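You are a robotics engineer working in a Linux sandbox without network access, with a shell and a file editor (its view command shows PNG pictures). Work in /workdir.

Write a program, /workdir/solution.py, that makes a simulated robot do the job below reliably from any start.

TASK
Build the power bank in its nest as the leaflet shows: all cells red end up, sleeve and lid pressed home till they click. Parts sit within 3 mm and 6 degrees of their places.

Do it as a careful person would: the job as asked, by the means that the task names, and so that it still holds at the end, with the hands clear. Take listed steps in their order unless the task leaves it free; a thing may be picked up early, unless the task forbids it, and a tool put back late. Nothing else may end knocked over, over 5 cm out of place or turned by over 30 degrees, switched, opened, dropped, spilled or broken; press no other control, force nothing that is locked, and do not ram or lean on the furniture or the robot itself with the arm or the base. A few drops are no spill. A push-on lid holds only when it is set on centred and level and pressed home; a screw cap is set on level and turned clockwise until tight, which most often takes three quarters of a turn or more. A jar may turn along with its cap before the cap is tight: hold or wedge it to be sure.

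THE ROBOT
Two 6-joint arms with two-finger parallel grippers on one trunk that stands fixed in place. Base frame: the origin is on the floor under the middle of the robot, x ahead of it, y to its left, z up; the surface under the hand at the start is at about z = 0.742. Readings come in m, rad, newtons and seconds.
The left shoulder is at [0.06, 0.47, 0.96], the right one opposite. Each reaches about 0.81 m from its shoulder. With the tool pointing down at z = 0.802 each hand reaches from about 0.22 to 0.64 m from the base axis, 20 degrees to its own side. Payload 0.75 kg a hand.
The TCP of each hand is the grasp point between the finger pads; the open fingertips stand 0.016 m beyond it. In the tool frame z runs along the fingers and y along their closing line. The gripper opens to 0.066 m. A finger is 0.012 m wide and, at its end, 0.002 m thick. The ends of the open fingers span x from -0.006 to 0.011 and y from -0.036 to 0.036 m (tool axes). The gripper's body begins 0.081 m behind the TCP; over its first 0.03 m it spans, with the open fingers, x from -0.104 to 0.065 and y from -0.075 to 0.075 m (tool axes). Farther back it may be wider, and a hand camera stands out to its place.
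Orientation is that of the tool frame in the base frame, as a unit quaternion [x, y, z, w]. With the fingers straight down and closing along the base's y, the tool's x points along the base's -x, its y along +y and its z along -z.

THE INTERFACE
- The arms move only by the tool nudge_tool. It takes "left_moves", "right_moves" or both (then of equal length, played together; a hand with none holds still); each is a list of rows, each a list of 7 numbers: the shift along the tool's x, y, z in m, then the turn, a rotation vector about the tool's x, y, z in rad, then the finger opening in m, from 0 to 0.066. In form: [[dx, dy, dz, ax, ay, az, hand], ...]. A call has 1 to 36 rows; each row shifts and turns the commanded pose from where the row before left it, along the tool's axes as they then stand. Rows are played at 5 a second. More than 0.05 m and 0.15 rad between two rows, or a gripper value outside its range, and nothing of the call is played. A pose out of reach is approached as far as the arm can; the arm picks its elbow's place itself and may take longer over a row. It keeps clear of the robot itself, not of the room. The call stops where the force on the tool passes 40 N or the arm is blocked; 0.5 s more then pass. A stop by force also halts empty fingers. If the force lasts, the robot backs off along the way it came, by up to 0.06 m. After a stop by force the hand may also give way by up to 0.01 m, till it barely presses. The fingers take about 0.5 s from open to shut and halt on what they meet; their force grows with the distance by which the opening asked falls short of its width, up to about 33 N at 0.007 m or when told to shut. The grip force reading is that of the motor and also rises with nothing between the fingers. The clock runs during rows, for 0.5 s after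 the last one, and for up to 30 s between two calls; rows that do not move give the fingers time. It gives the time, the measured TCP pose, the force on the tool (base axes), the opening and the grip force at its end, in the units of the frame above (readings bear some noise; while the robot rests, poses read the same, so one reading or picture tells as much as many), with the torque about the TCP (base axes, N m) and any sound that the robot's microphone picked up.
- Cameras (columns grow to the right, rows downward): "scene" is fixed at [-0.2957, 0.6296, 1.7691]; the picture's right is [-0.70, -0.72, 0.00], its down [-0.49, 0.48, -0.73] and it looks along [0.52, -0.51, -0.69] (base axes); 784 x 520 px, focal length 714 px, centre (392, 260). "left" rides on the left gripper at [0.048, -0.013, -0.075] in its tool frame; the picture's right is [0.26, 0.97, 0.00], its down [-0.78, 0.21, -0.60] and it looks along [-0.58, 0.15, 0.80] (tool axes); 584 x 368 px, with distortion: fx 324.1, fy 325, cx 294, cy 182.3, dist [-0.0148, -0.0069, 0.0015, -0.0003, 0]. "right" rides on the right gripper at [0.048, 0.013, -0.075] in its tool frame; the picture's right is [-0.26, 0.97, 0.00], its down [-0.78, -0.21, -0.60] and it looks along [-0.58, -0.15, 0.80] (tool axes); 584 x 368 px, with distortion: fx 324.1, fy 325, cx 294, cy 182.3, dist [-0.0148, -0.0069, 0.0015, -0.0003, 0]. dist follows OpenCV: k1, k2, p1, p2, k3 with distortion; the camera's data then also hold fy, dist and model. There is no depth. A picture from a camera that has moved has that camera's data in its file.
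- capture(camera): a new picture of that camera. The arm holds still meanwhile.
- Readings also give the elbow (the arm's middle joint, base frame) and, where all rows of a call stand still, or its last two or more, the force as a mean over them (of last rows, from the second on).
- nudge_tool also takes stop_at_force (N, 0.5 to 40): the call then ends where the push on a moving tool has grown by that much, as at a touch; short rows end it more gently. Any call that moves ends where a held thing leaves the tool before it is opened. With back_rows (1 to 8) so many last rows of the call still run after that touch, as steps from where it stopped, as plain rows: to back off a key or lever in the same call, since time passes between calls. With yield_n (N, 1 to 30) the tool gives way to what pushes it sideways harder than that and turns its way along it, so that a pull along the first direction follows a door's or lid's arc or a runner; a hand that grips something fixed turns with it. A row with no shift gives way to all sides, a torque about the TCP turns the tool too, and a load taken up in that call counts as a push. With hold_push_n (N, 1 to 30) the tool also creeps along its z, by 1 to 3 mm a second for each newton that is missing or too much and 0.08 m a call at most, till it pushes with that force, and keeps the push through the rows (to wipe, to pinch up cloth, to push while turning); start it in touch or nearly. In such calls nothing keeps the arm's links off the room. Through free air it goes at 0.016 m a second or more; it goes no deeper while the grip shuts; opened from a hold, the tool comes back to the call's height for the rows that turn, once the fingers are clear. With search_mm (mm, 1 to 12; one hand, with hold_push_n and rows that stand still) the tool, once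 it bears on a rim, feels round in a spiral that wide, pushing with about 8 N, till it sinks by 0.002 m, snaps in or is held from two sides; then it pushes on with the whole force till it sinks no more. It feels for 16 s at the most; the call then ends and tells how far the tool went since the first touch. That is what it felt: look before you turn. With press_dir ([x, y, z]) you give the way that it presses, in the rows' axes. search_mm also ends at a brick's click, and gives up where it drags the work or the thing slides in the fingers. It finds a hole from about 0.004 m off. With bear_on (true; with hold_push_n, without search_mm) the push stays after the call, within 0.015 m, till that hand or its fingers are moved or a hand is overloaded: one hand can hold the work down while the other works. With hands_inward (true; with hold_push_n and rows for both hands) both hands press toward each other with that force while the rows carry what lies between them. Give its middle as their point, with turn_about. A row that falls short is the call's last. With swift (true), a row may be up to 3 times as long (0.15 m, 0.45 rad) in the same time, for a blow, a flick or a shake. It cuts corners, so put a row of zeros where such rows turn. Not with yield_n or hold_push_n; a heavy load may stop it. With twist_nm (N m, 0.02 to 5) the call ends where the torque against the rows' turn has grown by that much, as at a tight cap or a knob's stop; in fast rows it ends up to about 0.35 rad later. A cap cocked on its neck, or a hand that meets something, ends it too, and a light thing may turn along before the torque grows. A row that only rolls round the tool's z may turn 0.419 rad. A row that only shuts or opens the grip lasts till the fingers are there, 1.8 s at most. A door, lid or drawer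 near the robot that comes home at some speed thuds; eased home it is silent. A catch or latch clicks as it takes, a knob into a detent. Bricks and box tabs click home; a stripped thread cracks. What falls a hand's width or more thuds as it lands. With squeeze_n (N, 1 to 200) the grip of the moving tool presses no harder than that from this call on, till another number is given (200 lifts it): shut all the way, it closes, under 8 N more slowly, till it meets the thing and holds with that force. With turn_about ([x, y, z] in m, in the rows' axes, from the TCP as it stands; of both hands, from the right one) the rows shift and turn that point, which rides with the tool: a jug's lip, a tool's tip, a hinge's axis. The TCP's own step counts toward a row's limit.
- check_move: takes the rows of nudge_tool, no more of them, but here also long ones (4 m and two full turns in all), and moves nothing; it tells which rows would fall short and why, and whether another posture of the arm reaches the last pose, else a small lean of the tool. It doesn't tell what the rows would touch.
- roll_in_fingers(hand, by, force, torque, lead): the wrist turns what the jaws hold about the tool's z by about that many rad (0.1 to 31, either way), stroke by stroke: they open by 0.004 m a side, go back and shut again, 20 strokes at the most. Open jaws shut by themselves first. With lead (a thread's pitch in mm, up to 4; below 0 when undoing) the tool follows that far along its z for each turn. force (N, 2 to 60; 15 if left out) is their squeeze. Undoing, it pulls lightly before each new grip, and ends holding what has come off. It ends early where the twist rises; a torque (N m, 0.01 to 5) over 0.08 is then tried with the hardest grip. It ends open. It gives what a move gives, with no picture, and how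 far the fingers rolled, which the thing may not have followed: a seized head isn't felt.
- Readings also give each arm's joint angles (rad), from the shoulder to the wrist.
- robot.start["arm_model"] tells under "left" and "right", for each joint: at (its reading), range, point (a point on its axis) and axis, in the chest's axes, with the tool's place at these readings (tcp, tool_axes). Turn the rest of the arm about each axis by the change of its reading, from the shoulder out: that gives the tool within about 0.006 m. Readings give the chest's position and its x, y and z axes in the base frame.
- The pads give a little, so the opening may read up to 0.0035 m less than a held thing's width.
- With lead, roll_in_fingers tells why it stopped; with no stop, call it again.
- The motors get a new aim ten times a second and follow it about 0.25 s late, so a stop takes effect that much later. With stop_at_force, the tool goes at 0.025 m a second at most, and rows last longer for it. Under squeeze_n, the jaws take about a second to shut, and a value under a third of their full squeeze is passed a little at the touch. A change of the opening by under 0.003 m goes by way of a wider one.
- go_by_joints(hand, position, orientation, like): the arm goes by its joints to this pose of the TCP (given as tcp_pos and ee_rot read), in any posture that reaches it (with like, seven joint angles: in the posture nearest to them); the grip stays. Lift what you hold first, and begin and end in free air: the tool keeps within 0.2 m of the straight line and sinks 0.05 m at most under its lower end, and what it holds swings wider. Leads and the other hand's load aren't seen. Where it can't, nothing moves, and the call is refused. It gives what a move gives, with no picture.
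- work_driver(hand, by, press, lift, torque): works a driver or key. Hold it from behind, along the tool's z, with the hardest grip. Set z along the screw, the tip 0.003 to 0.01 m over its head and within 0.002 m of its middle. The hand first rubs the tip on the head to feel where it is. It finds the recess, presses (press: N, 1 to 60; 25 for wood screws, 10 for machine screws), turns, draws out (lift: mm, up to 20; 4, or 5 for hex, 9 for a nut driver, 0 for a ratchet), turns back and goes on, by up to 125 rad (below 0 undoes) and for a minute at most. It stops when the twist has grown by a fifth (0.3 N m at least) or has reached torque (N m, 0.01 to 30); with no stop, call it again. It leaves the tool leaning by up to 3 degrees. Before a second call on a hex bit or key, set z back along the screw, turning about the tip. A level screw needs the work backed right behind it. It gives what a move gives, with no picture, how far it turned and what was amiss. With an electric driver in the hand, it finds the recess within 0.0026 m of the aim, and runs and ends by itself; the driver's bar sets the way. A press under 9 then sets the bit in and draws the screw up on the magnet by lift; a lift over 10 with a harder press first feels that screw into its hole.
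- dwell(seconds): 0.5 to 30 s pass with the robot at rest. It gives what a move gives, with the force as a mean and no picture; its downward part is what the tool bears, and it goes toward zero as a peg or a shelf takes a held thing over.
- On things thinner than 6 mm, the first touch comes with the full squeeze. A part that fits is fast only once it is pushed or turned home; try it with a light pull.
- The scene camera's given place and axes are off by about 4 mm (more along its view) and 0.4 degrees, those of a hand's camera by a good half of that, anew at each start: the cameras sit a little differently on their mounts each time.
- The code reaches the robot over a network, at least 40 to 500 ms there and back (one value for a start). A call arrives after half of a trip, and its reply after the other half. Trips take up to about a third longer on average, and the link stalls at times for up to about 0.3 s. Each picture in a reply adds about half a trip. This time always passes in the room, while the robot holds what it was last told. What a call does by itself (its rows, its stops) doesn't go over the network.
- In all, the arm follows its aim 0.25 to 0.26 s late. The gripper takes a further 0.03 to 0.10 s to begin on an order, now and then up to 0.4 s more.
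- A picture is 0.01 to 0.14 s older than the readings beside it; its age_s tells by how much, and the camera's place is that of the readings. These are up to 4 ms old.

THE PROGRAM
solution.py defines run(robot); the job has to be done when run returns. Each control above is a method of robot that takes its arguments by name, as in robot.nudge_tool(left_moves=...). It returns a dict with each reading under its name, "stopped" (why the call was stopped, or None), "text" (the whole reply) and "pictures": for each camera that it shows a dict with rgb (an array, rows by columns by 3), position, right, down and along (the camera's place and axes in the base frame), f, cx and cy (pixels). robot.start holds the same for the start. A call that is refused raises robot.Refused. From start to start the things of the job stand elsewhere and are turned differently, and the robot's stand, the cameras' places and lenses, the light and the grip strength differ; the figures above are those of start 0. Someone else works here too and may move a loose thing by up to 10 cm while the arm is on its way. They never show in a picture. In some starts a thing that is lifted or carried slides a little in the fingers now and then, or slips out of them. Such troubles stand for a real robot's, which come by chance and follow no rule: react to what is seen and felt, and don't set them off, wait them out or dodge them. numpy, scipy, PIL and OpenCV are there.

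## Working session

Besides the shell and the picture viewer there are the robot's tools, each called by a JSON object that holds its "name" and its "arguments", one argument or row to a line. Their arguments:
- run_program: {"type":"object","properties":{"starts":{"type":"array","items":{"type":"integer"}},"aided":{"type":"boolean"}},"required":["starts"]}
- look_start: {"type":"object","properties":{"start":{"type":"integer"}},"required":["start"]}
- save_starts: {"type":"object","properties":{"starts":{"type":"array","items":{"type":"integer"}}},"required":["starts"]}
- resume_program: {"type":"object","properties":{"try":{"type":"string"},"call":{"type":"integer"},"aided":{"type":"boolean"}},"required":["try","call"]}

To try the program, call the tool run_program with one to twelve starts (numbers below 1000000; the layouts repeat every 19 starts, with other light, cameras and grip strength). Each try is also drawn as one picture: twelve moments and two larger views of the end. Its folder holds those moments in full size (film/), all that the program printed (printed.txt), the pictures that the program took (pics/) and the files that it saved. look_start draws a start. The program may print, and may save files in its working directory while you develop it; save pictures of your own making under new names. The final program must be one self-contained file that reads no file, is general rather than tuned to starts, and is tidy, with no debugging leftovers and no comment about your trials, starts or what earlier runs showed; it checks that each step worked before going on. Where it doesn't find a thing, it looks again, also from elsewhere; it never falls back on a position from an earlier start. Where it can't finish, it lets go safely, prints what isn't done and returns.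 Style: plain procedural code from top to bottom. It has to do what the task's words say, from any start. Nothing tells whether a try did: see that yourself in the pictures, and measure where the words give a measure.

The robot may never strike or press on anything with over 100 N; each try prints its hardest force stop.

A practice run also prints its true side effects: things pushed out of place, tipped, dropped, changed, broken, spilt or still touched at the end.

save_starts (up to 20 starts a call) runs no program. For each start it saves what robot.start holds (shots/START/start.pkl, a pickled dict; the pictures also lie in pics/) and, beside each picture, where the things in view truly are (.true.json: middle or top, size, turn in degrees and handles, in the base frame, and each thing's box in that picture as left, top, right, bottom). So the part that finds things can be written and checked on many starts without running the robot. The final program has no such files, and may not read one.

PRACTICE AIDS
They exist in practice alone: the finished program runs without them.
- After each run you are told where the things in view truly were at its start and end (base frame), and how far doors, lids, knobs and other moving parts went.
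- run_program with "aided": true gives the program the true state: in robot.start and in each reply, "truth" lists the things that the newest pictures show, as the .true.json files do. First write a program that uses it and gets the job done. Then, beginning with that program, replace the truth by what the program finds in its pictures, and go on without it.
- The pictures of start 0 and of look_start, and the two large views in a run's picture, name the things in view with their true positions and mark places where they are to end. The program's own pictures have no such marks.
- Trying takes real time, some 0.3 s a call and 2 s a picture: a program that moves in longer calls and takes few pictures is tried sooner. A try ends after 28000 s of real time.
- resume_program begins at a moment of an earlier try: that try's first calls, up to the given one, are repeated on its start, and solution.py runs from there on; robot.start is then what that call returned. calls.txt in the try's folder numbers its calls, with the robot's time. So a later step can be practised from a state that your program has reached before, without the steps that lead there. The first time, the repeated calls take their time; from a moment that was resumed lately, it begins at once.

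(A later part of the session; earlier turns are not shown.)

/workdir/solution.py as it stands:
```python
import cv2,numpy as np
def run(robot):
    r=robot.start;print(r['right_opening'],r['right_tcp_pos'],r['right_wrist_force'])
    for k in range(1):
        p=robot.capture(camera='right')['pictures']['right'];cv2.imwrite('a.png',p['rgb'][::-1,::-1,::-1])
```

```bash
cd /workdir && cat dev/mk.sh && wc -l src/*.py && dev/mk.sh dev/h2.py && tail -60 solution.py
```

```text
#!/bin/bash
cd /workdir; cat src/*.py "$@" > solution.py; python -m pyflakes solution.py 2>/dev/null; python -c "import ast;ast.parse(open('solution.py').read())"
    87 src/a_geom.py
   150 src/b_shape.py
   185 src/c_parts.py
    68 src/d_kin.py
   196 src/e_vision.py
   127 src/f_belief.py
   136 src/g_motion.py
    50 src/h_look.py
   138 src/i_room.py
   161 src/j_plan.py
   337 src/l_find.py
   185 src/m_search.py
   291 src/n_handle.py
   441 src/o_main.py
  2552 total
    r=_ko(job)
    if r: D('== KNOCKED');SUM.append('KNOCKED')
    return r
_afs=allow_for_swing
def allow_for_swing(job,v,t):
    b=t.pose;_afs(job,v,t)
    if t.pose is not b: D('  SWUNG',f1(step_between(b,t.pose)/SC,1))
_track=track
def track(job,v,t,bl,*a):
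    f=_track(job,v,t,bl,*a)
    if t.holder and t.slot and f and VIEWS: VIEWS[-1].poses[t.name]=pose_of(t);VIEWS[-1].fits[t.name]=(f.support,f.shown);D(f'    load {f.support:.2f}/{f.shown:.1f}',f.counts)
    return f
_sits_in=sits_in
def sits_in(t,T,place):
    r=_sits_in(t,T,place);D('  sits',r,f1(step_between(pose_at(place),T)/SC,1));return r
_get_ready=get_ready
def get_ready(job):
    checkpoint(job);_get_ready(job)
class Counted:
    def __init__(s,r,n=0): s.r=r;s.n=n;s.start=r.start;s.Refused=r.Refused
    def __getattr__(s,k):
        f=getattr(s.r,k)
        def g(**kw):
            s.n+=1
            try: r=f(**kw)
            except s.Refused as e: D('   REFUSED',k,e);raise
            if r.get('heard'): D('   heard',r['heard']);SUM.append('<'+r['heard']+'>')
            if r.get('stopped'): D('   STOP',r['stopped'],'|',r['text'][:300].replace('\n',' '))
            elif 'reach' in r.get('text',''): D('   TEXT',r['text'][:300].replace('\n',' '))
            return r
        return g
_begin=begin
def checkpoint(job):
    r=job.robot;job.robot=None;rep=job.reply;job.reply={k:v for k,v in rep.items() if k!='pictures'}
    keep=[(t.form,t.cloud) for t in job.things]
    for t in job.things: t.form=t.cloud=None
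    pickle.dump(job,open(f'ck_{r.n:04d}.pkl','wb'))
    for t,k in zip(job.things,keep): t.form,t.cloud=k
    job.robot=r;job.reply=rep
def restore(robot):
    import base64,zlib
    job=pickle.loads(zlib.decompress(base64.b85decode(STATE)));job.robot=Counted(robot,STATE_N);vars(job).setdefault('pops',0)
    for t in job.things:
        vars(t).update(vars(KINDS.get(t.kind) or kind(leaflet_shape(),'pale')))
        for k,x in dict(fallen=False,lay=False,ends_seen=1).items(): vars(t).setdefault(k,x)
    return job
def begin(robot):
    JOB.append(_begin(Counted(robot)));return JOB[0]
_run=run
def run(robot):
    try:
        if STATE:
            job=restore(robot);JOB.append(job);sl=job.named['sleeve']
            if sl.built and not hasattr(sl,'seat'): sl.built=False;sl.seat=seats_for(job,'sleeve')[0];sl.built=True
            left=build(job);finish(job);print('left',left)
        else: _run(robot)
    except Exception: print(traceback.format_exc()[-900:])
    finally:
        job=JOB[0];print(' '.join(SUM),'| calls',job.robot.n,'views',len(VIEWS),'cpu %.0f'%time.process_time(),'MB',__import__('resource').getrusage(0).ru_maxrss//1024);job.robot=None;job.reply=None
        pickle.dump((job,LOG,VIEWS),open('log.pkl','wb'))
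```

```bash
cd /workdir && cat src/o_main.py
```

```text
# ----------------------------------------------------------------------------
# The job.
# ----------------------------------------------------------------------------

ORDER = ("cap", "green", "cage", *["cell"] * 6, "blue", "red", "button", "sleeve", "lid")
LATCHING = ("sleeve", "lid")
MOST_LEGS = 24
TIP_OVERS = ((0.55, 2), (0.72, 2), (0.72, 15), (0.82, 28), (0.85, 42))  # share of the steepest lean, and drop in mm
SEATS = {  # what a part sits on and where; over that, the heights of the first touch and of letting go; in mm
    "cap": ("nest", (0, 0, 0.2), 3.5, (0,)),
    "green": ("cap", (0, 0, 7.8), 5.2, (6.5, 8, 9.5, 11, 13)),
    "cage": ("cap", (0, 0, 9.4), 3.6, (0,)),
    "cell": ("cage", (0, 0, 0.9), 35, (10, 14, 18, 22, 26)),
    "blue": ("cage", (0, 0, 67.4), 13, (2.5,)),
    "red": ("cage", (0, 0, 74.1), 5.4, (1.8,)),
    "button": ("red", (*SWITCH, 3.65), 3.7, (1.2,)),
    "sleeve": ("cap", (0, 0, 7), 85, (2,)),
    "lid": ("sleeve", (0, 0, 75.4), 7, (2.5,)),
}


def begin(robot):
    """The records of both arms and of all things. Each camera's mount is trued up on its own fingers."""
    names = [name for kind in KINDS for name in ([f"cell {k + 1}" for k in range(6)] if kind == "cell" else [kind])]
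    job = Record(robot=robot, reply=robot.start, arms={}, things=[], clicks=0, pops=0, setbacks=0, faced=[], hints=[], followed=[],
                 dice=np.random.default_rng(0),
                 spread=block_diag(ARM_SPREAD, ARM_SPREAD, np.zeros((6 * len(names) + 6,) * 2)),
                 mat=np.zeros(GROUND.shape[:2], bool), unseen=np.ones(GROUND.shape[:2]))
    for k, name in enumerate(names + ["leaflet"]):
        sort = name.split()[0]
        job.things.append(Record(name=name, kind=sort, pose=None, holder=None, built=False, fallen=False, slot=48 + 6 * k,
                                 **vars(KINDS.get(sort) or kind(leaflet_shape(), "pale"))))
    job.named = {thing.name: thing for thing in job.things}
    for k, hand in enumerate(HANDS):
        joints = joints_read(robot.start, hand)
        mount = inv(tool_at(hand, joints)) @ view_of(robot.start["pictures"][hand]).stated
        job.arms[hand] = Record(hand=hand, slot=24 * k, joints=joints, zeros=np.zeros(6), mount=mount,
                                stated_mount=mount, base=np.eye(4), wobble=np.zeros(6), aim=joints,
                                aim_known=False, opening=WIDE_OPEN, gap=robot.start[hand + "_opening"],
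                                fence=WORK_AREA[1, 0], sticks=False, drag=0)
    for arm in job.arms.values():
        view = take_view(job, arm)
        track(job, view, Record(form=view.jaws, pose=np.eye(4), holder=arm, slot=None, fair=0.6, good=0.6), [])
        arm.tint = finger_tint(view)
    return job


def seats_for(job, sort):
    base, (x, y, z), entry, lifts = SEATS[sort]
    offsets = [pose(np.array([*xy, z]) * MM) for xy in (POCKETS if sort == "cell" else [(x, y)])]
    taken = [thing.pose[:3, 3] for thing in job.things if thing.built and thing.kind == sort]
    return [site(job.named[base], offset, entry * MM, lift * MM, lift / 8) for offset in offsets for lift in lifts
            if all(size((job.named[base].pose @ offset)[:3, 3] - other) > 10 * MM for other in taken)]


def seat_under(job, thing):
    """The free seat that a part is in or right over, if there is one."""
    seats = seats_for(job, thing.kind) if job.named[SEATS[thing.kind][0]].pose is not None else []
    return min((place for place in seats if size(miss_of_place(thing, place)[:2]) < 12 * MM),
               key=lambda place: size(miss_of_place(thing, place)[:2]), default=None)


def room_on_mat(job, thing, points):
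    """How far points are from the edge of the bare mat, and from all things but this one."""
    def indices(points):
        return np.moveaxis(points[..., :2] - GROUND[0, 0, :2], -1, 0) / PITCH

    free = np.uint8(job.mat)
    taken = np.round(indices(cloud_of(other for other in known(job) if other is not thing))).astype(int)
    free[tuple(np.clip(taken.T, 0, np.array(free.shape) - 1).T)] = 0
    room = cv2.distanceTransform(np.pad(free, 1), cv2.DIST_L2, 5)[1:-1, 1:-1] * PITCH
    return map_coordinates(room, indices(points), order=1)


def spots_for(job, thing, R=np.eye(3), count=12, drop=0.0, cost=0.0):
    """Places on the bare mat, away from the nest, where a thing that is turned by R can be set down or dropped."""
    stance = resting(thing.form, R)
    half = np.abs(apply(stance, thing.form["corners"]))[:, :2].max(axis=0)
    if drop:
        half = np.maximum(half, thing.form["high"][:2]) + 4 * MM + 0.2 * drop
    footprint = np.array(list(itertools.product(*np.linspace(-half, half, 5).T, [0])))
    points, yaws = GROUND[job.mat], np.arange(0, 360 / (thing.folds if R[2, 2] == 1 else 1), 30) * DEG
    spots = np.c_[np.repeat(points[:, :2], len(yaws), axis=0), np.tile(yaws, len(points))]
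    room = room_on_mat(job, thing, laid_out(spots, footprint)).min(axis=1).reshape(-1, len(yaws))
    away = np.linalg.norm(points - job.named["nest"].pose[:3, 3], axis=1, keepdims=True) - size(half)
    costs = 3 * np.maximum(1 - room / (45 * MM), 0) + 3 * np.maximum(1 - away / 0.14, 0)
    scores = (room > 14 * MM) * (away > 70 * MM) * (away < 0.39) / (1 + costs + 5 * np.abs(points[:, 1:2]))
    return [site(None, level(points[k], yaws[i]) @ stance, drop, drop, cost + costs[k, i])
            for k in best_apart(points * (1, 1, 0), scores.mean(axis=1), 45 * MM, count) for i in np.flatnonzero(scores[k])]


def tip_overs(job, thing):
    """Places where a part that has fallen over is let go leaning, so that it falls upright."""
    axis, half = ((1, 0, 0), thing.width / 2) if on_its_side(thing) else ((0, 1, 0), thing.form["high"][0])
    steepest = np.array(axis) * np.arctan2(half, thing.height / 2)
    return [place for rank, (share, drop) in enumerate(TIP_OVERS) for side in (SIDES if thing.folds == 1 else (1,))
            for place in spots_for(job, thing, turn(side * share * steepest), 4, drop * MM, 2 + 2 * rank)]


def on_nest(job, thing):
    local = apply(inv(job.named["nest"].pose) @ pose_of(thing), thing.cloud)
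    return (np.abs(local[:, :2]) < (52 * MM, 45 * MM)).all(axis=1).any()


def way_for(job, thing, to_seat, obstacles=None):
    """The next leg toward a thing's seat, or else toward a spot where it stands upright and out of the way."""
    upright, lying = spots_for(job, thing), []
    if is_lying(thing) and thing.kind == "cell":
        lying = spots_for(job, thing, LYING[:3, :3])
    elif is_lying(thing):
        to_seat, upright = False, upright + tip_overs(job, thing)
        angles = (90, -90) if thing.height > 5 * MM else (180,)
        lying = [place for angle in angles for place in spots_for(job, thing, about_y(angle * DEG), 6)]
    goals, spots = (seats_for(job, thing.kind), upright + lying) if to_seat else (upright, lying)
    if not goals or width_of(thing) > WIDE_OPEN - 6 * MM:
        return None
    best = None
    for rank, lean in enumerate([np.eye(4), *leans_for(thing)]):
        if not best or best.cost > RELAY_COST * (1 + rank + is_lying(thing)):
            leg = plan(job, thing, goals, spots, obstacles or known(job), lean)
            if leg:
                leg.cost += RELAY_COST * (min(rank, 0.5) if is_lying(thing) else rank)
            best = cheapest([best, leg])
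    return best and Record(**vars(best), thing=thing, to_seat=to_seat)


def hindrance(job, leg):
    """The loose thing that is most in the way of the hand on this leg."""
    def room(other):
        jaws, cloud = jaws_shape(round(opening_for(leg.thing) / MM)), cloud_of([other])
        return min(distance_to(form, T, cloud) for form in (HAND, jaws) for T in (leg.thing.pose @ leg.grip, leg.tool))

    return min((other for other in loose_things(job) if other is not leg.thing), key=room, default=None)


def cheapest(legs):
    return min(filter(None, legs), key=lambda leg: leg.cost, default=None)


def next_leg(job, sort):
    """What to move next so that a thing of this sort gets built in."""
    for thing in known(job):
        if thing.holder:
            to_seat = thing.kind == sort and job.setbacks % 2 == 0
            return way_for(job, thing, to_seat) or way_for(job, thing, False)
    loose = loose_things(job)
    astray = [thing for thing in loose if is_lying(thing) or on_nest(job, thing)]
    leg = cheapest(way_for(job, thing, thing.kind == sort) for thing in astray)
    if leg:
        return leg
    wanted = [thing for thing in loose if thing.kind == sort]
    leg = cheapest(way_for(job, thing, True) for thing in wanted)
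    if not leg or leg.cost > 2 * RELAY_COST:
        fixed = [thing for thing in known(job) if thing.built or not thing.width]
        free = cheapest(way_for(job, thing, True, fixed) for thing in wanted)
        if free and (not leg or leg.cost > free.cost + RELAY_COST):
            return way_for(job, hindrance(job, free), False) or leg
    return leg


def sits_in(thing, T, place):
    """Whether a thing at T is down in its seat."""
    local = inv(pose_at(place)) @ T
    height, tilt = {"cell": (5, 6), "button": (2, 7), "lid": (3.2, 3)}.get(thing.kind, (2, 2.5))
    middle = apply(local, thing.form["middle"]) - thing.form["middle"]
    return size(middle[:2]) < 2.5 * MM and middle[2] < height * MM and tilt_of(local) < tilt * DEG


def face_top(job, thing):
    return face(job, middle_of(thing) + thing.form["middle"][2] * UP, 0.17 + thing.form["radius"], thing)


def inspect(job, arm, thing, place):
    """Makes sure that a thing sits in its seat: it has to fit the picture there about as well as
    anywhere near. If in doubt, it is looked at from a second and a third side."""
    snug = free_axes(thing, pose_at(place), (0.6, 0.6, 0.3), 0.3, 0.8)
    for _ in range(3):
        view = look(job, arm, [*landmarks(job, place), thing])
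        blinds, free_fit = blinds_for(job, view, thing), view.fits[thing.name]
        if thing.kind == "cell" and confirmed(view, thing) and red_end_seen(view, thing.pose, blinds) == False:
            turn_ends(job, thing)
            raise Trouble("the cell is the wrong way up")
        fits = (free_fit, locate(view, thing.form, pose_at(place), 2 * snug, blinds))
        if thing.built or confirmed(view, thing) and any(
                fit.support > free_fit.support - 0.04 and sits_in(thing, fit.pose, place) for fit in filter(None, fits)):
            believe_on(job, thing, place.base, place.offset, snug)
            track(job, view, thing, blinds)
            thing.built, thing.seat = True, place
            return
        doubt(job, thing, free_axes(thing, thing.pose, 1.5, 2, 2))
        arm = face_top(job, thing) or arm
    raise Trouble(f"the {thing.kind} does not sit in its place")


def carry(job, leg):
    thing, arm = leg.thing, leg.arm
    if not thing.holder:
        pick_up(job, arm, thing, leg.grip)
        leg = way_for(job, thing, leg.to_seat) or leg
    clicks = job.clicks
    try:
        put_down(job, arm, thing, leg.place, leg.spin)
        if leg.place.base and thing.kind == "sleeve":
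            press_home(job, arm, clicks, PUSHES[-1])
            if job.clicks == clicks and miss_of_place(thing, leg.place)[2] < -3 * MM:
                raise Trouble("the sleeve does not go down")
    except Trouble:
        if not (job.clicks > clicks and seat_under(job, thing) and grips(arm, thing)):
            raise
    let_go(job, arm, thing, leg.place)
    thing.built, thing.seat = job.clicks > clicks, leg.place
    if leg.place.base:
        inspect(job, arm, thing, leg.place)
    elif leg.place.lift:
        lose(job, thing)
    elif not confirmed(take_stock(job, arm), thing):
        raise Trouble(f"the {thing.kind} does not stand where it was put")


def settle(job, sort, clicked):
    """Sees to a part that has come to lie in its seat, or has caught on its rim; tells whether there is one."""
    for thing in loose_things(job):
        place = thing.kind == sort and not is_lying(thing) and seat_under(job, thing)
        if place and sits_in(thing, thing.pose, place) and (clicked or sort not in LATCHING):
            arm = face_top(job, thing)
        elif place and sort == "green":
            way = miss_of_place(thing, place) + 15 * MM * thing.pose[:3, 2]
            arm = slide(job, thing, [unit(way * (1, 1, 0)) * (size(miss_of_place(thing, place)[:2]) + 3 * MM)])
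            doubt(job, place.base, spread_of((1, 1, 0.1), (0.1, 0.1, 1)))
            believe_on(job, thing, place.base, place.offset, spread_of(2.5, (3, 3, 2)))
        else:
            continue
        if arm:
            inspect(job, arm, thing, place)
            return True
    return False


def square_up(job, board, button):
    """Setting the button down may twist the red board on its pins, so far that the lid would catch
    on it. The jaws, closed on the board where it lies, turn it back."""
    for _ in range(3):
        doubt(job, board, spread_of((0.5, 0.5, 0), (0, 0, 2.5)))
        arm = face_top(job, board)
        if not (arm and confirmed(look(job, arm, [job.named["nest"], board]), board)):
            continue
        if abs(yaw_of(inv(pose_at(board.seat)) @ board.pose)) < 1.5 * DEG:
            return
        believe_on(job, board, board.seat.base, board.seat.offset, spread_of(0.3, 0.3))
        leg = plan(job, board, [board.seat], [], known(job), np.eye(4))
        if leg:
            reach_round(job, leg.arm, board, leg.grip)
            for opening in (board.width - 4 * MM, opening_for(board)):
                set_opening(job, leg.arm, opening, squeeze_n=SQUEEZE)
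            rise(job, leg.arm, HOVER)
            set_opening(job, leg.arm, WIDE_OPEN)
            doubt(job, board, spread_of((1, 1, 0), (0, 0, 1.5)))
            believe_on(job, button, board, button.seat.offset, free_axes(button, button.pose, 1, 2, 2))
            button.built = False
            inspect(job, leg.arm, button, button.seat)


def clutter_on_mat(job):
    """Points where the mat is covered by something that is not known."""
    outlines, _ = cv2.findContours(np.uint8(job.mat), cv2.RETR_EXTERNAL, cv2.CHAIN_APPROX_SIMPLE)
    whole = cv2.convexHull(max(outlines, key=cv2.contourArea))
    covered = cv2.fillConvexPoly(np.zeros(job.mat.shape, "u1"), whole, 1) & ~job.mat
    points = GROUND[cv2.erode(covered, np.ones((3, 3))) > 0]
    return points[KDTree(cloud_of(known(job))[:, :2]).query(points[:, :2])[0] > PITCH]


def way_out(job, thing):
    """Shifts, along two lines at most, that take a thing past what is round it to where the
    hand, which widens like a funnel, has more room and an easy reach."""
    body, middle = apply(thing.pose, thing.form["corners"]), middle_of(thing)
    clouds = [cloud_of([other]) for other in known(job) if other is not thing] + [clutter_on_mat(job)]
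    clouds = [cloud[np.linalg.norm(cloud - middle, axis=1) < 0.25] for cloud in clouds]
    sides, around = ConvexHull(body[:, :2]).equations, some_of(np.vstack(clouds), 2000)
    outside = [cloud[cloud[:, 2] < body[:, 2].max() + 3 * MM, :2] @ sides[:, :2].T + sides[:, 2] for cloud in clouds]

    @lru_cache(None)
    def rooms(x, y):
        return np.array([(part - sides[:, :2] @ (x, y)).max(axis=1).min(initial=0) for part in outside if len(part)])

    def gain(way):
        end = middle + sum(way)
        funnel = np.linalg.norm(around[:, :2] - end[:2], axis=1) - 0.7 * np.minimum(around[:, 2] - TABLE, 0.09)
        return funnel.min(initial=thing.width / 2 + 25 * MM) - 0.5 * max(abs(end[0] - 0.4) - 0.1, 0) - 2 * MM * len(way)

    steps = [25 * MM * about_z(heading * DEG)[:, 0] for heading in range(0, 360, 15)]
    ways = [[first] * m + [second] * n for first in steps for second in steps for m in range(5) for n in (1, 2)]
    for way in sorted(ways, key=lambda way: job.dice.normal(-gain(way), 0.3 * MM * job.setbacks)):
        if all((rooms(x, y) > rooms(0, 0) - 3 * MM).all() for x, y, _ in np.cumsum(np.repeat(way, 3, 0) / 3, 0)):
            return way
    raise Trouble(f"the {thing.kind} is hemmed in")


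def work_loose(job, sort):
    """Where no way is found for a part, it is in turn looked at anew, and drawn to a better place."""
    for thing in [thing for thing in loose_things(job) if thing.kind == sort][:1]:
        if job.setbacks % 2:
            slide(job, thing, way_out(job, thing))
            thing.fallen = True
            lose(job, thing)
        else:
            unsettle(job, thing)


def get_ready(job):
    """Notices a thing that has left the fingers, and takes the hands out from among the things."""
    for arm in job.arms.values():
        thing = load_of(job, arm)
        if thing and not grips(arm, thing):
            thing.fallen, place = True, seat_under(job, thing)
            if place:
                believe_on(job, thing, place.base, raised(place.offset, 3 * MM), free_axes(thing, pose_at(place), 2, 3, 2))
                unsettle(job, thing)
            else:
                lose(job, thing)
        get_clear(job, arm)


def make_fast(job):
    """Presses on lid and sleeve, as far as they are on, till each is held by its catch; tells whether they are.
    Pressing the lid may pop the sleeve's catch open, so the sleeve comes last."""
    presses = [(press, job.named[sort]) for press, sort in ((press_lid, "lid"), (press_sleeve, "sleeve"))
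               if job.named[sort].built]
    for most, (press, thing) in itertools.product((11, 14, 17), presses):
        if job.clicks - job.pops < len(presses):
            try:
                get_ready(job)
                press(job, thing, most)
            except Trouble as trouble:
                print(f"Setback: {trouble}.")
    return job.clicks - job.pops >= len(presses)


def built_things(job):
    return sorted((thing for thing in job.things if thing.built), key=lambda thing: ORDER.index(thing.kind))


def knocked_off(job):
    """Whether two pictures show that the part that was built in last has left its seat; it is then given up as lost."""
    parts = [thing for thing in job.things if thing.width]
    if not built_things(job) or job.clicks or any(thing.pose is None or thing.holder for thing in parts):
        return False
    top = built_things(job)[-1]
    for _ in range(2):
        arm = face_top(job, top)
        fit = arm and look(job, arm, [job.named["nest"], top]).fits[top.name]
        if not fit or fit.counts or fit.shown < 0.6:
            return False
    top.built, top.fallen = False, True
    lose(job, top)
    return True


def build_in(job, sort):
    """Gets one more thing of this sort into its seat, unless the one before has to be done again.
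    Tells whether the work can go on."""
    done, clicks, stuck, job.setbacks = len(built_things(job)), job.clicks, 0, 0
    for _ in range(MOST_LEGS):
        leg = None
        try:
            get_ready(job)
            at_hand = any(thing.kind == sort and not thing.built for thing in known(job))
            search(job, 8 if at_hand and job.named["nest"].pose is not None else 30)
            if job.named["nest"].pose is None:
                return False
            if job.setbacks and knocked_off(job):
                return True
            if job.setbacks % 4 == 3 or not settle(job, sort, job.clicks > clicks):
                leg = next_leg(job, sort)
                stuck = 0 if leg else stuck + 1
                if not leg:
                    work_loose(job, sort)
                    raise Trouble(f"no way is found to take the {sort} to its place")
                carry(job, leg)
            if sort == "button" and job.named[sort].built:
                square_up(job, job.named["red"], job.named[sort])
        except Trouble as trouble:
            print(f"Setback: {trouble}.")
            job.setbacks += 1
            for thing in loose_things(job):
                if thing is leg.thing if leg else thing.kind == sort and seat_under(job, thing):
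                    unsettle(job, thing)
        if len(built_things(job)) > done:
            if make_fast(job) or job.clicks > clicks:
                return True
            job.named[sort].built = False
            unsettle(job, job.named[sort])
        if stuck > 5:
            break
    return False


def stands_in_nest(job):
    """Whether the bank, judged by its lid, has stayed in its place under the pressing."""
    lid = job.named["lid"]
    for _ in range(3):
        with contextlib.suppress(Trouble):
            arm = face(job, middle_of(lid), 0.25, lid)
            if arm and confirmed(look(job, arm, [job.named["nest"], lid]), lid):
                local = inv(job.named["nest"].pose) @ lid.pose
                if size(local[:2, 3]) < 3 * MM and size(local[:3, 0] - (1, 0, 0)) + tilt_of(local) < 6 * DEG:
                    return True
    return False


def finish(job):
    """Sets down whatever is still held, and takes both hands away."""
    for arm in job.arms.values():
        for _ in range(3):
            with contextlib.suppress(Trouble):
                get_ready(job)
                leg = load_of(job, arm) and way_for(job, load_of(job, arm), False)
                if leg:
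                    carry(job, leg)
                park(job, arm)


def build(job):
    """Builds the parts in, one after the other; tells what is not done."""
    for _ in range(2 * len(ORDER)):
        if len(built_things(job)) == len(ORDER) or not build_in(job, ORDER[len(built_things(job))]):
            break
    left = list(ORDER[len(built_things(job)):])
    if not left and job.clicks - job.pops < len(LATCHING):
        left.append("a catch has not clicked")
    if not left and not stands_in_nest(job):
        left.append("the bank does not stand true in its nest")
    return left


def run(robot):
    job = begin(robot)
    survey(job)
    search(job)
    left = build(job)
    finish(job)
    print(f"Not done: {', '.join(left)}." if left else "The power bank is built; sleeve and lid have clicked.")
```

```bash
cd /workdir && cat src/n_handle.py
```

```text
# ----------------------------------------------------------------------------
# Handling: picking up, lowering into a place, letting go.
# ----------------------------------------------------------------------------

SQUEEZE = 32
LIGHT_PUSH = 4 * MM
PUSHES = (1, 1.5, 2, 3.5, 5, 6, 7, 8, 9, 10, 11, 12.5, 14, 15.5, 17)
FEEL_ROUND = np.array([(0, 0, 0), (0, 0, 0), (1, 0, 0), (-1, 0, 0), (0, 1, 0), (0, -1, 0)]) * 1.2 * MM


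def lower(job, arm, miss_of, until, entry=-np.inf, within=0.9 * MM):
    """Lowers the tool till it is `until` above its goal or is held up, steering by the miss that
    `miss_of` tells. Above the height `entry` it is in free air, and goes no lower till the
    level miss is small enough for the height that is left. Steering makes the tool sag, so it ends
    once the tool is too low. Gives the height that it has got to."""
    height, stuck, waits = -miss_of()[2], 0, 0
    for _ in range(80):
        miss = miss_of()
        sunk, height = height + miss[2], -miss[2]
        free = height > entry
        if free and sunk > MM:
            arm.drag = np.clip(bearing(arm), 0, 8 * MM)
        pressed = bearing(arm) - arm.drag
        stuck = stuck + 1 if pressed > 0.6 * LIGHT_PUSH and sunk < 0.4 * MM else 0
        to_go = height - (max(entry, until) if height > entry - 2 * MM else until)
        wait = free and waits < 14 and size(miss[:2]) > within + np.clip(0.2 * (to_go - 3 * MM), 0, 2.5 * MM)
        if stuck > 3 or height < until + (-1.5 if wait else 0.5) * MM:
            break
        sink = min(np.clip(0.5 * to_go, 2.5 * MM, 8 * MM), height - until + 0.5 * MM) * (not wait)
        steer(job, arm, miss, max(min(sink, LIGHT_PUSH * (1 + free) - pressed), -MM), free)
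        waits += wait
    return -miss_of()[2]


def come_down_to(job, arm, tool):
    follow(job, arm, [motor_angles(arm, tool)], stride=15 * MM)


def grips(arm, thing):
    return abs(arm.gap - width_of(thing) + MM) < 3 * MM


def check_table(job, arm, thing, close=False):
    """Makes sure that whatever shows in the picture has stayed where it was. From `close` by, the thing has to show."""
    expected = [(other, other.pose) for other in known(job) if other is thing or other.kind in KINDS and is_sure(other)]
    view = take_stock(job, arm)
    fit = view.fits.get(thing.name)
    missed = not thing.built and not confirmed(view, thing) and (close or fit and fit.shown > 0.6)
    for other, T in expected:
        gone = other.pose is None or other is thing and missed
        if gone or size(step_between(T, other.pose) / np.repeat([20 * MM, 20 * DEG], 3)) > 1:
            raise Trouble(f"the {other.kind} is not where it was")


def reach_round(job, arm, thing, grip):
    """Takes the open fingers down to either side of a thing."""
    def miss():
        return apply(thing.pose @ grip, TIP) - apply(tool_pose(arm), TIP)

    clear = max(apply(thing.pose, thing.form["corners"])[:, 2].max() - apply(thing.pose @ grip, TIP)[2], 0)
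    arm.opening = WIDE_OPEN
    travel(job, arm, raised(thing.pose @ grip, clear + HOVER))
    doubt(job, thing, free_axes(thing, thing.pose, (3, 3, 0.5), 0.3, 3))
    check_table(job, arm, thing)
    come_down_to(job, arm, raised(thing.pose @ grip, clear + 28 * MM))
    come_down_to(job, arm, raised(thing.pose @ grip, clear + 14 * MM))
    check_table(job, arm, thing, close=True)
    arm.opening = opening_for(thing)
    by_touch = apply(thing.pose @ grip, TIP)[2] < MAT + 2 * MM and is_thin(thing)
    height = lower(job, arm, miss, *((-3 * MM, 2 * MM) if by_touch else (0,)), within=1.2 * MM)
    for other in [job.named["stand"], *loose_things(job)]:
        if other.pose is not None and other is not thing and size(middle_of(other) - middle_of(thing)) < 0.2:
            doubt(job, other, free_axes(other, other.pose, (1.2, 1.2, 0.1), 0.2, 1))
    if height > (3.5 if by_touch else 2) * MM:
        raise Trouble(f"the fingers do not get round the {thing.kind}")


def grasp(job, arm, thing, grip):
    reach_round(job, arm, thing, grip)
    set_opening(job, arm, 0, squeeze_n=SQUEEZE)
    if not grips(arm, thing):
        set_opening(job, arm, max(opening_for(thing), arm.gap + 6 * MM))
        raise Trouble(f"the {thing.kind} is not in the fingers")
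    take_hold(job, arm, thing)


def pick_up(job, arm, thing, grip):
    grasp(job, arm, thing, grip)
    rise(job, arm, HOVER)
    get_clear(job, arm)
    check_load(job, arm, thing)


def take_hold(job, arm, thing):
    """The jaws centre the thing and square it to their closing line; the rest stays as it was seen."""
    middle = pose(UP * thing.height / 2)
    held = inv(tool_pose(arm)) @ thing.pose @ middle
    axis = held[:3, 2 if thing.folds == ROUND or on_its_side(thing) else 1]
    held = moved(held, np.r_[0, -held[1, 3], 0, np.cross(axis, unit(axis * ((1, 0, 1) if thing.folds == ROUND else (0, 1, 0))))])
    held, thing.lay = held @ inv(middle), is_lying(thing)
    believe(job, thing, held, spread_of((0, 0.3, 0), (0.4, 0, 0.4)) + slide_in_jaws(held, 1, 1.5), arm)


def slide_in_jaws(held, shift, angle):
    """The covariance of a slide along the pads, and of a swing about the line between them."""
    X = carried_to(TIP, held[:3, 3])
    return X @ spread_of((shift, 0.05, shift), (0.05, angle, 0.05)) @ X.T


def allow_for_swing(job, view, thing):
    """Starts a held thing's estimate anew if the picture shows it clearly slid or swung in the fingers."""
    def fit_at(swing, shift, angle):
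        held = pose(TIP, about_y(swing * DEG)) @ pose(-TIP) @ thing.pose
        spread = axes @ slide_in_jaws(held, shift, angle) @ axes.T + spread_of(0.4, 0.4)
        return locate(view, thing.form, tool @ held, spread, blinds, 2)

    tool, blinds = tool_pose(view.arm), blinds_for(job, view, thing)
    axes = np.kron(np.eye(2), tool[:3, :3])
    steady = fit_at(0, 0.8, 1.5)
    swung = max(filter(None, (fit_at(swing, 2.5, 2.5) for swing in (0, -5, 5, -10, 10, -16, 16))),
                key=lambda fit: fit.evidence, default=None)
    if swung and swung.support > thing.fair and (not steady or swung.evidence > steady.evidence + 12):
        held = inv(tool) @ swung.pose
        believe(job, thing, held, spread_of(0.3, 0.4) + slide_in_jaws(held, 1, 1.5), view.arm)


def check_load(job, arm, thing, others=()):
    """Sees how the thing now sits in the fingers; tells whether the picture showed that."""
    if not grips(arm, thing):
        raise Trouble(f"the {thing.kind} is no longer in the fingers")
    for shift, angle, leeway in ((0.5, 1, 0), (2, 3, 0.12)):
        view = look(job, arm, others)
        allow_for_swing(job, view, thing)
        doubt(job, thing, slide_in_jaws(thing.pose, shift, angle))
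        fit = track(job, view, thing, blinds_for(job, view, thing), leeway)
        if fit and fit.counts:
            return True
    return False


def landmarks(job, place):
    nest = job.named["nest"]
    return [nest] + [place.base] * (place.base is not nest) if place.base else []


def miss_of_place(thing, place):
    return pose_at(place)[:3, 3] - pose_of(thing)[:3, 3]


def put_down(job, arm, thing, place, spin):
    """Lowers the held thing into a place. Where it meets the rim, it is lifted and tried a little aside.
    A thing that is let go above the rim has to be high enough for the opening fingers to miss that."""
    def tool_goal():
        return pose_at(place) @ spin @ inv(thing.pose)

    def miss():
        return miss_of_place(thing, place) + aside

    around, clicks = landmarks(job, place), job.clicks
    seated = max(place.lift + MM, 2 * MM) if place.base else place.lift + 6 * MM
    for base in around[1:]:
        doubt(job, base, spread_of((0.3, 0.3, 0.1), (0.1, 0.1, 0.3)))
    travel(job, arm, raised(tool_goal(), place.entry + HOVER))
    check_load(job, arm, thing, around)
    come_down_to(job, arm, raised(tool_goal(), place.entry + 30 * MM))
    for aside in FEEL_ROUND:
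        come_down_to(job, arm, raised(tool_goal(), place.entry + 17 * MM))
        if not check_load(job, arm, thing, around) and place.base:
            raise Trouble(f"the {thing.kind} does not show in the fingers")
        if place.base:
            lower(job, arm, miss, max(place.entry + 6 * MM, place.lift + 3 * MM), within=1.5 * MM)
            look(job, arm, [thing, *around])
        height = lower(job, arm, miss, place.lift or -MM, place.entry, 0.9 * MM if place.base else 5 * MM)
        if place.lift > place.entry:
            look(job, arm, [thing, *around])
            if abs(lower(job, arm, miss, place.lift, place.entry, 0.4 * MM) - place.lift) < 3 * MM:
                return
        elif height < max(seated, place.entry - 4 * MM) or job.clicks > clicks:
            return
        seated = min(seated, height - 0.8 * MM)
        rise(job, arm, 28 * MM)
    raise Trouble(f"the {thing.kind} does not go into its place")


def press_home(job, arm, clicks, most):
    """Pushes harder and harder till there have been more than `clicks` clicks, or up to the force `most`.
    It goes no further than it must, because an overloaded catch pops open again."""
    anchor = arm.joints
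    for force in PUSHES:
        if job.clicks == clicks and force <= most:
            bear_down(job, arm, anchor, force)


def let_go(job, arm, thing, place):
    """Eases the grip, then opens as wide as there is room, with the arm slack so that it does not spring aside."""
    if not place.lift or thing.built:
        slacken(job, arm)
    tool, cloud = tool_pose(arm), cloud_of(known(job))
    openings = [opening_for(thing, margin * MM) for margin in (8 if place.base else 30, 6, 4.5, 3.2, 1.5)]
    rooms = [distance_to(jaws_shape(round(opening / MM)), tool, cloud, 2 * MM) for opening in openings]
    spread = free_axes(thing, pose_at(place), 2.5, 3, 2)
    if place.base:
        believe_on(job, thing, place.base, place.offset, spread)
    else:
        believe(job, thing, raised(pose_of(thing), place.offset[2, 3] - pose_of(thing)[2, 3]), spread)
    send(job, arm, np.zeros((2, 6)), squeeze_n=3)
    set_opening(job, arm, openings[-1])
    opening = openings[np.argmax(np.array(rooms) >= min(1.5 * MM, rooms[-1]))]
    if opening > arm.opening + 3 * MM:
        set_opening(job, arm, opening)
    rise(job, arm, HOVER)
    set_opening(job, arm, WIDE_OPEN)


def way_to_point(job, thing, top, way, slants, rolls):
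    """The best arm and tool pose, of those with these angles, for the shut fingertips to touch the point
    `top` of a thing and to go on by the offsets `way`."""
    turns = [about_z(heading * DEG) @ about_y(np.pi - slant * DEG) @ about_z(roll * DEG)
             for heading in range(0, 360, 10) for slant in slants for roll in rolls]
    tools = np.array([pose(apply(thing.pose, top) - R @ TIP, R) for R in turns])
    options = [(cost, arm, tool) for arm in job.arms.values() for cost, tool in zip(
        posture_cost(arm, pose(way[-1]) @ tools) + posture_cost(arm, raised(tools, HOVER)), tools)]
    cloud, best, least = cloud_of(other for other in known(job) if other is not thing), None, np.inf
    for cost, arm, tool in sorted(options, key=lambda option: option[0]):
        for offset in way:
            if cost < least:
                cost += crowding(arm, thing, moved(thing.pose, offset), moved(tool, offset + 3 * MM * UP), 0, cloud)
        best, least = ((arm, tool), cost) if cost < least else (best, least)
    return best


def point_at(job, thing, top, way=np.zeros((1, 3))):
    """Takes the shut fingertips to just over the point `top` of a thing; gives the arm."""
    found = (way_to_point(job, thing, top, way, range(0, 31, 15), (0, 180))
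             or way_to_point(job, thing, top, way, range(20, 71, 10), range(0, 360, 30)))
    if not found:
        raise Trouble(f"the fingers cannot get at the {thing.kind}")
    arm, tool = found
    arm.opening = WIDE_OPEN
    travel(job, arm, raised(tool, HOVER))
    check_table(job, arm, thing)
    arm.opening = 0
    come_down_to(job, arm, raised(pose(apply(thing.pose, top) - tool[:3, :3] @ TIP, tool[:3, :3]), 18 * MM))
    lower(job, arm, lambda: apply(thing.pose, top) - apply(tool_pose(arm), TIP), 3.5 * MM, 3.5 * MM, 1.5 * MM)
    return arm


def lift_off(job, arm):
    """The shoulder alone takes the fingertips off what they bear on, so that they do not drag it."""
    slacken(job, arm)
    follow(job, arm, [arm.joints - np.eye(6)[1] * 0.012], stride=6 * MM)
    rise(job, arm, HOVER)
    set_opening(job, arm, WIDE_OPEN)


def slide(job, thing, shifts):
    """Drags a thing with the fingertips, which bear on it lightly, till they have made each of the shifts
    or are held up; gives the arm."""
    points, way = apply(thing.pose, thing.cloud) - middle_of(thing), np.cumsum([np.zeros(3), *shifts], axis=0)
    top = thing.cloud[np.argmax(points[:, 2] - np.linalg.norm(points[:, :2], axis=1))]
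    arm = point_at(job, thing, top, way)
    for shift in shifts:
        lower(job, arm, lambda: (apply(thing.pose, top) - apply(tool_pose(arm), TIP)) * UP, -12 * MM, np.inf)
        goal = tool_pose(arm)[:3, 3] + shift
        for _ in range(int(size(shift) / (3 * MM)) + 5):
            if (goal - tool_pose(arm)[:3, 3]) @ shift > 0:
                shift_aim(job, arm, 3 * MM * unit(shift) + 0.5 * (bearing(arm) - arm.drag - LIGHT_PUSH) * UP)
    lift_off(job, arm)
    return arm


def press_lid(job, lid, most):
    """Presses on the lid between its openings. Held in the jaws, it would jerk the sleeve off its catch."""
    clicks = job.clicks
    arm = point_at(job, lid, np.array([0, 3 * MM, lid.height]))
    try:
        press_home(job, arm, clicks, most)
    finally:
        lift_off(job, arm)


def press_sleeve(job, sleeve, most):
    """Grips the sleeve where it stands and presses it down; a push on the lid does not make its catch take."""
    leg, clicks = plan(job, sleeve, [sleeve.seat], [], known(job), np.eye(4)), job.clicks
    if not leg:
        raise Trouble("the fingers cannot get at the sleeve")
    grasp(job, leg.arm, sleeve, leg.grip)
    try:
        press_home(job, leg.arm, clicks, most)
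    finally:
        let_go(job, leg.arm, sleeve, sleeve.seat)
```

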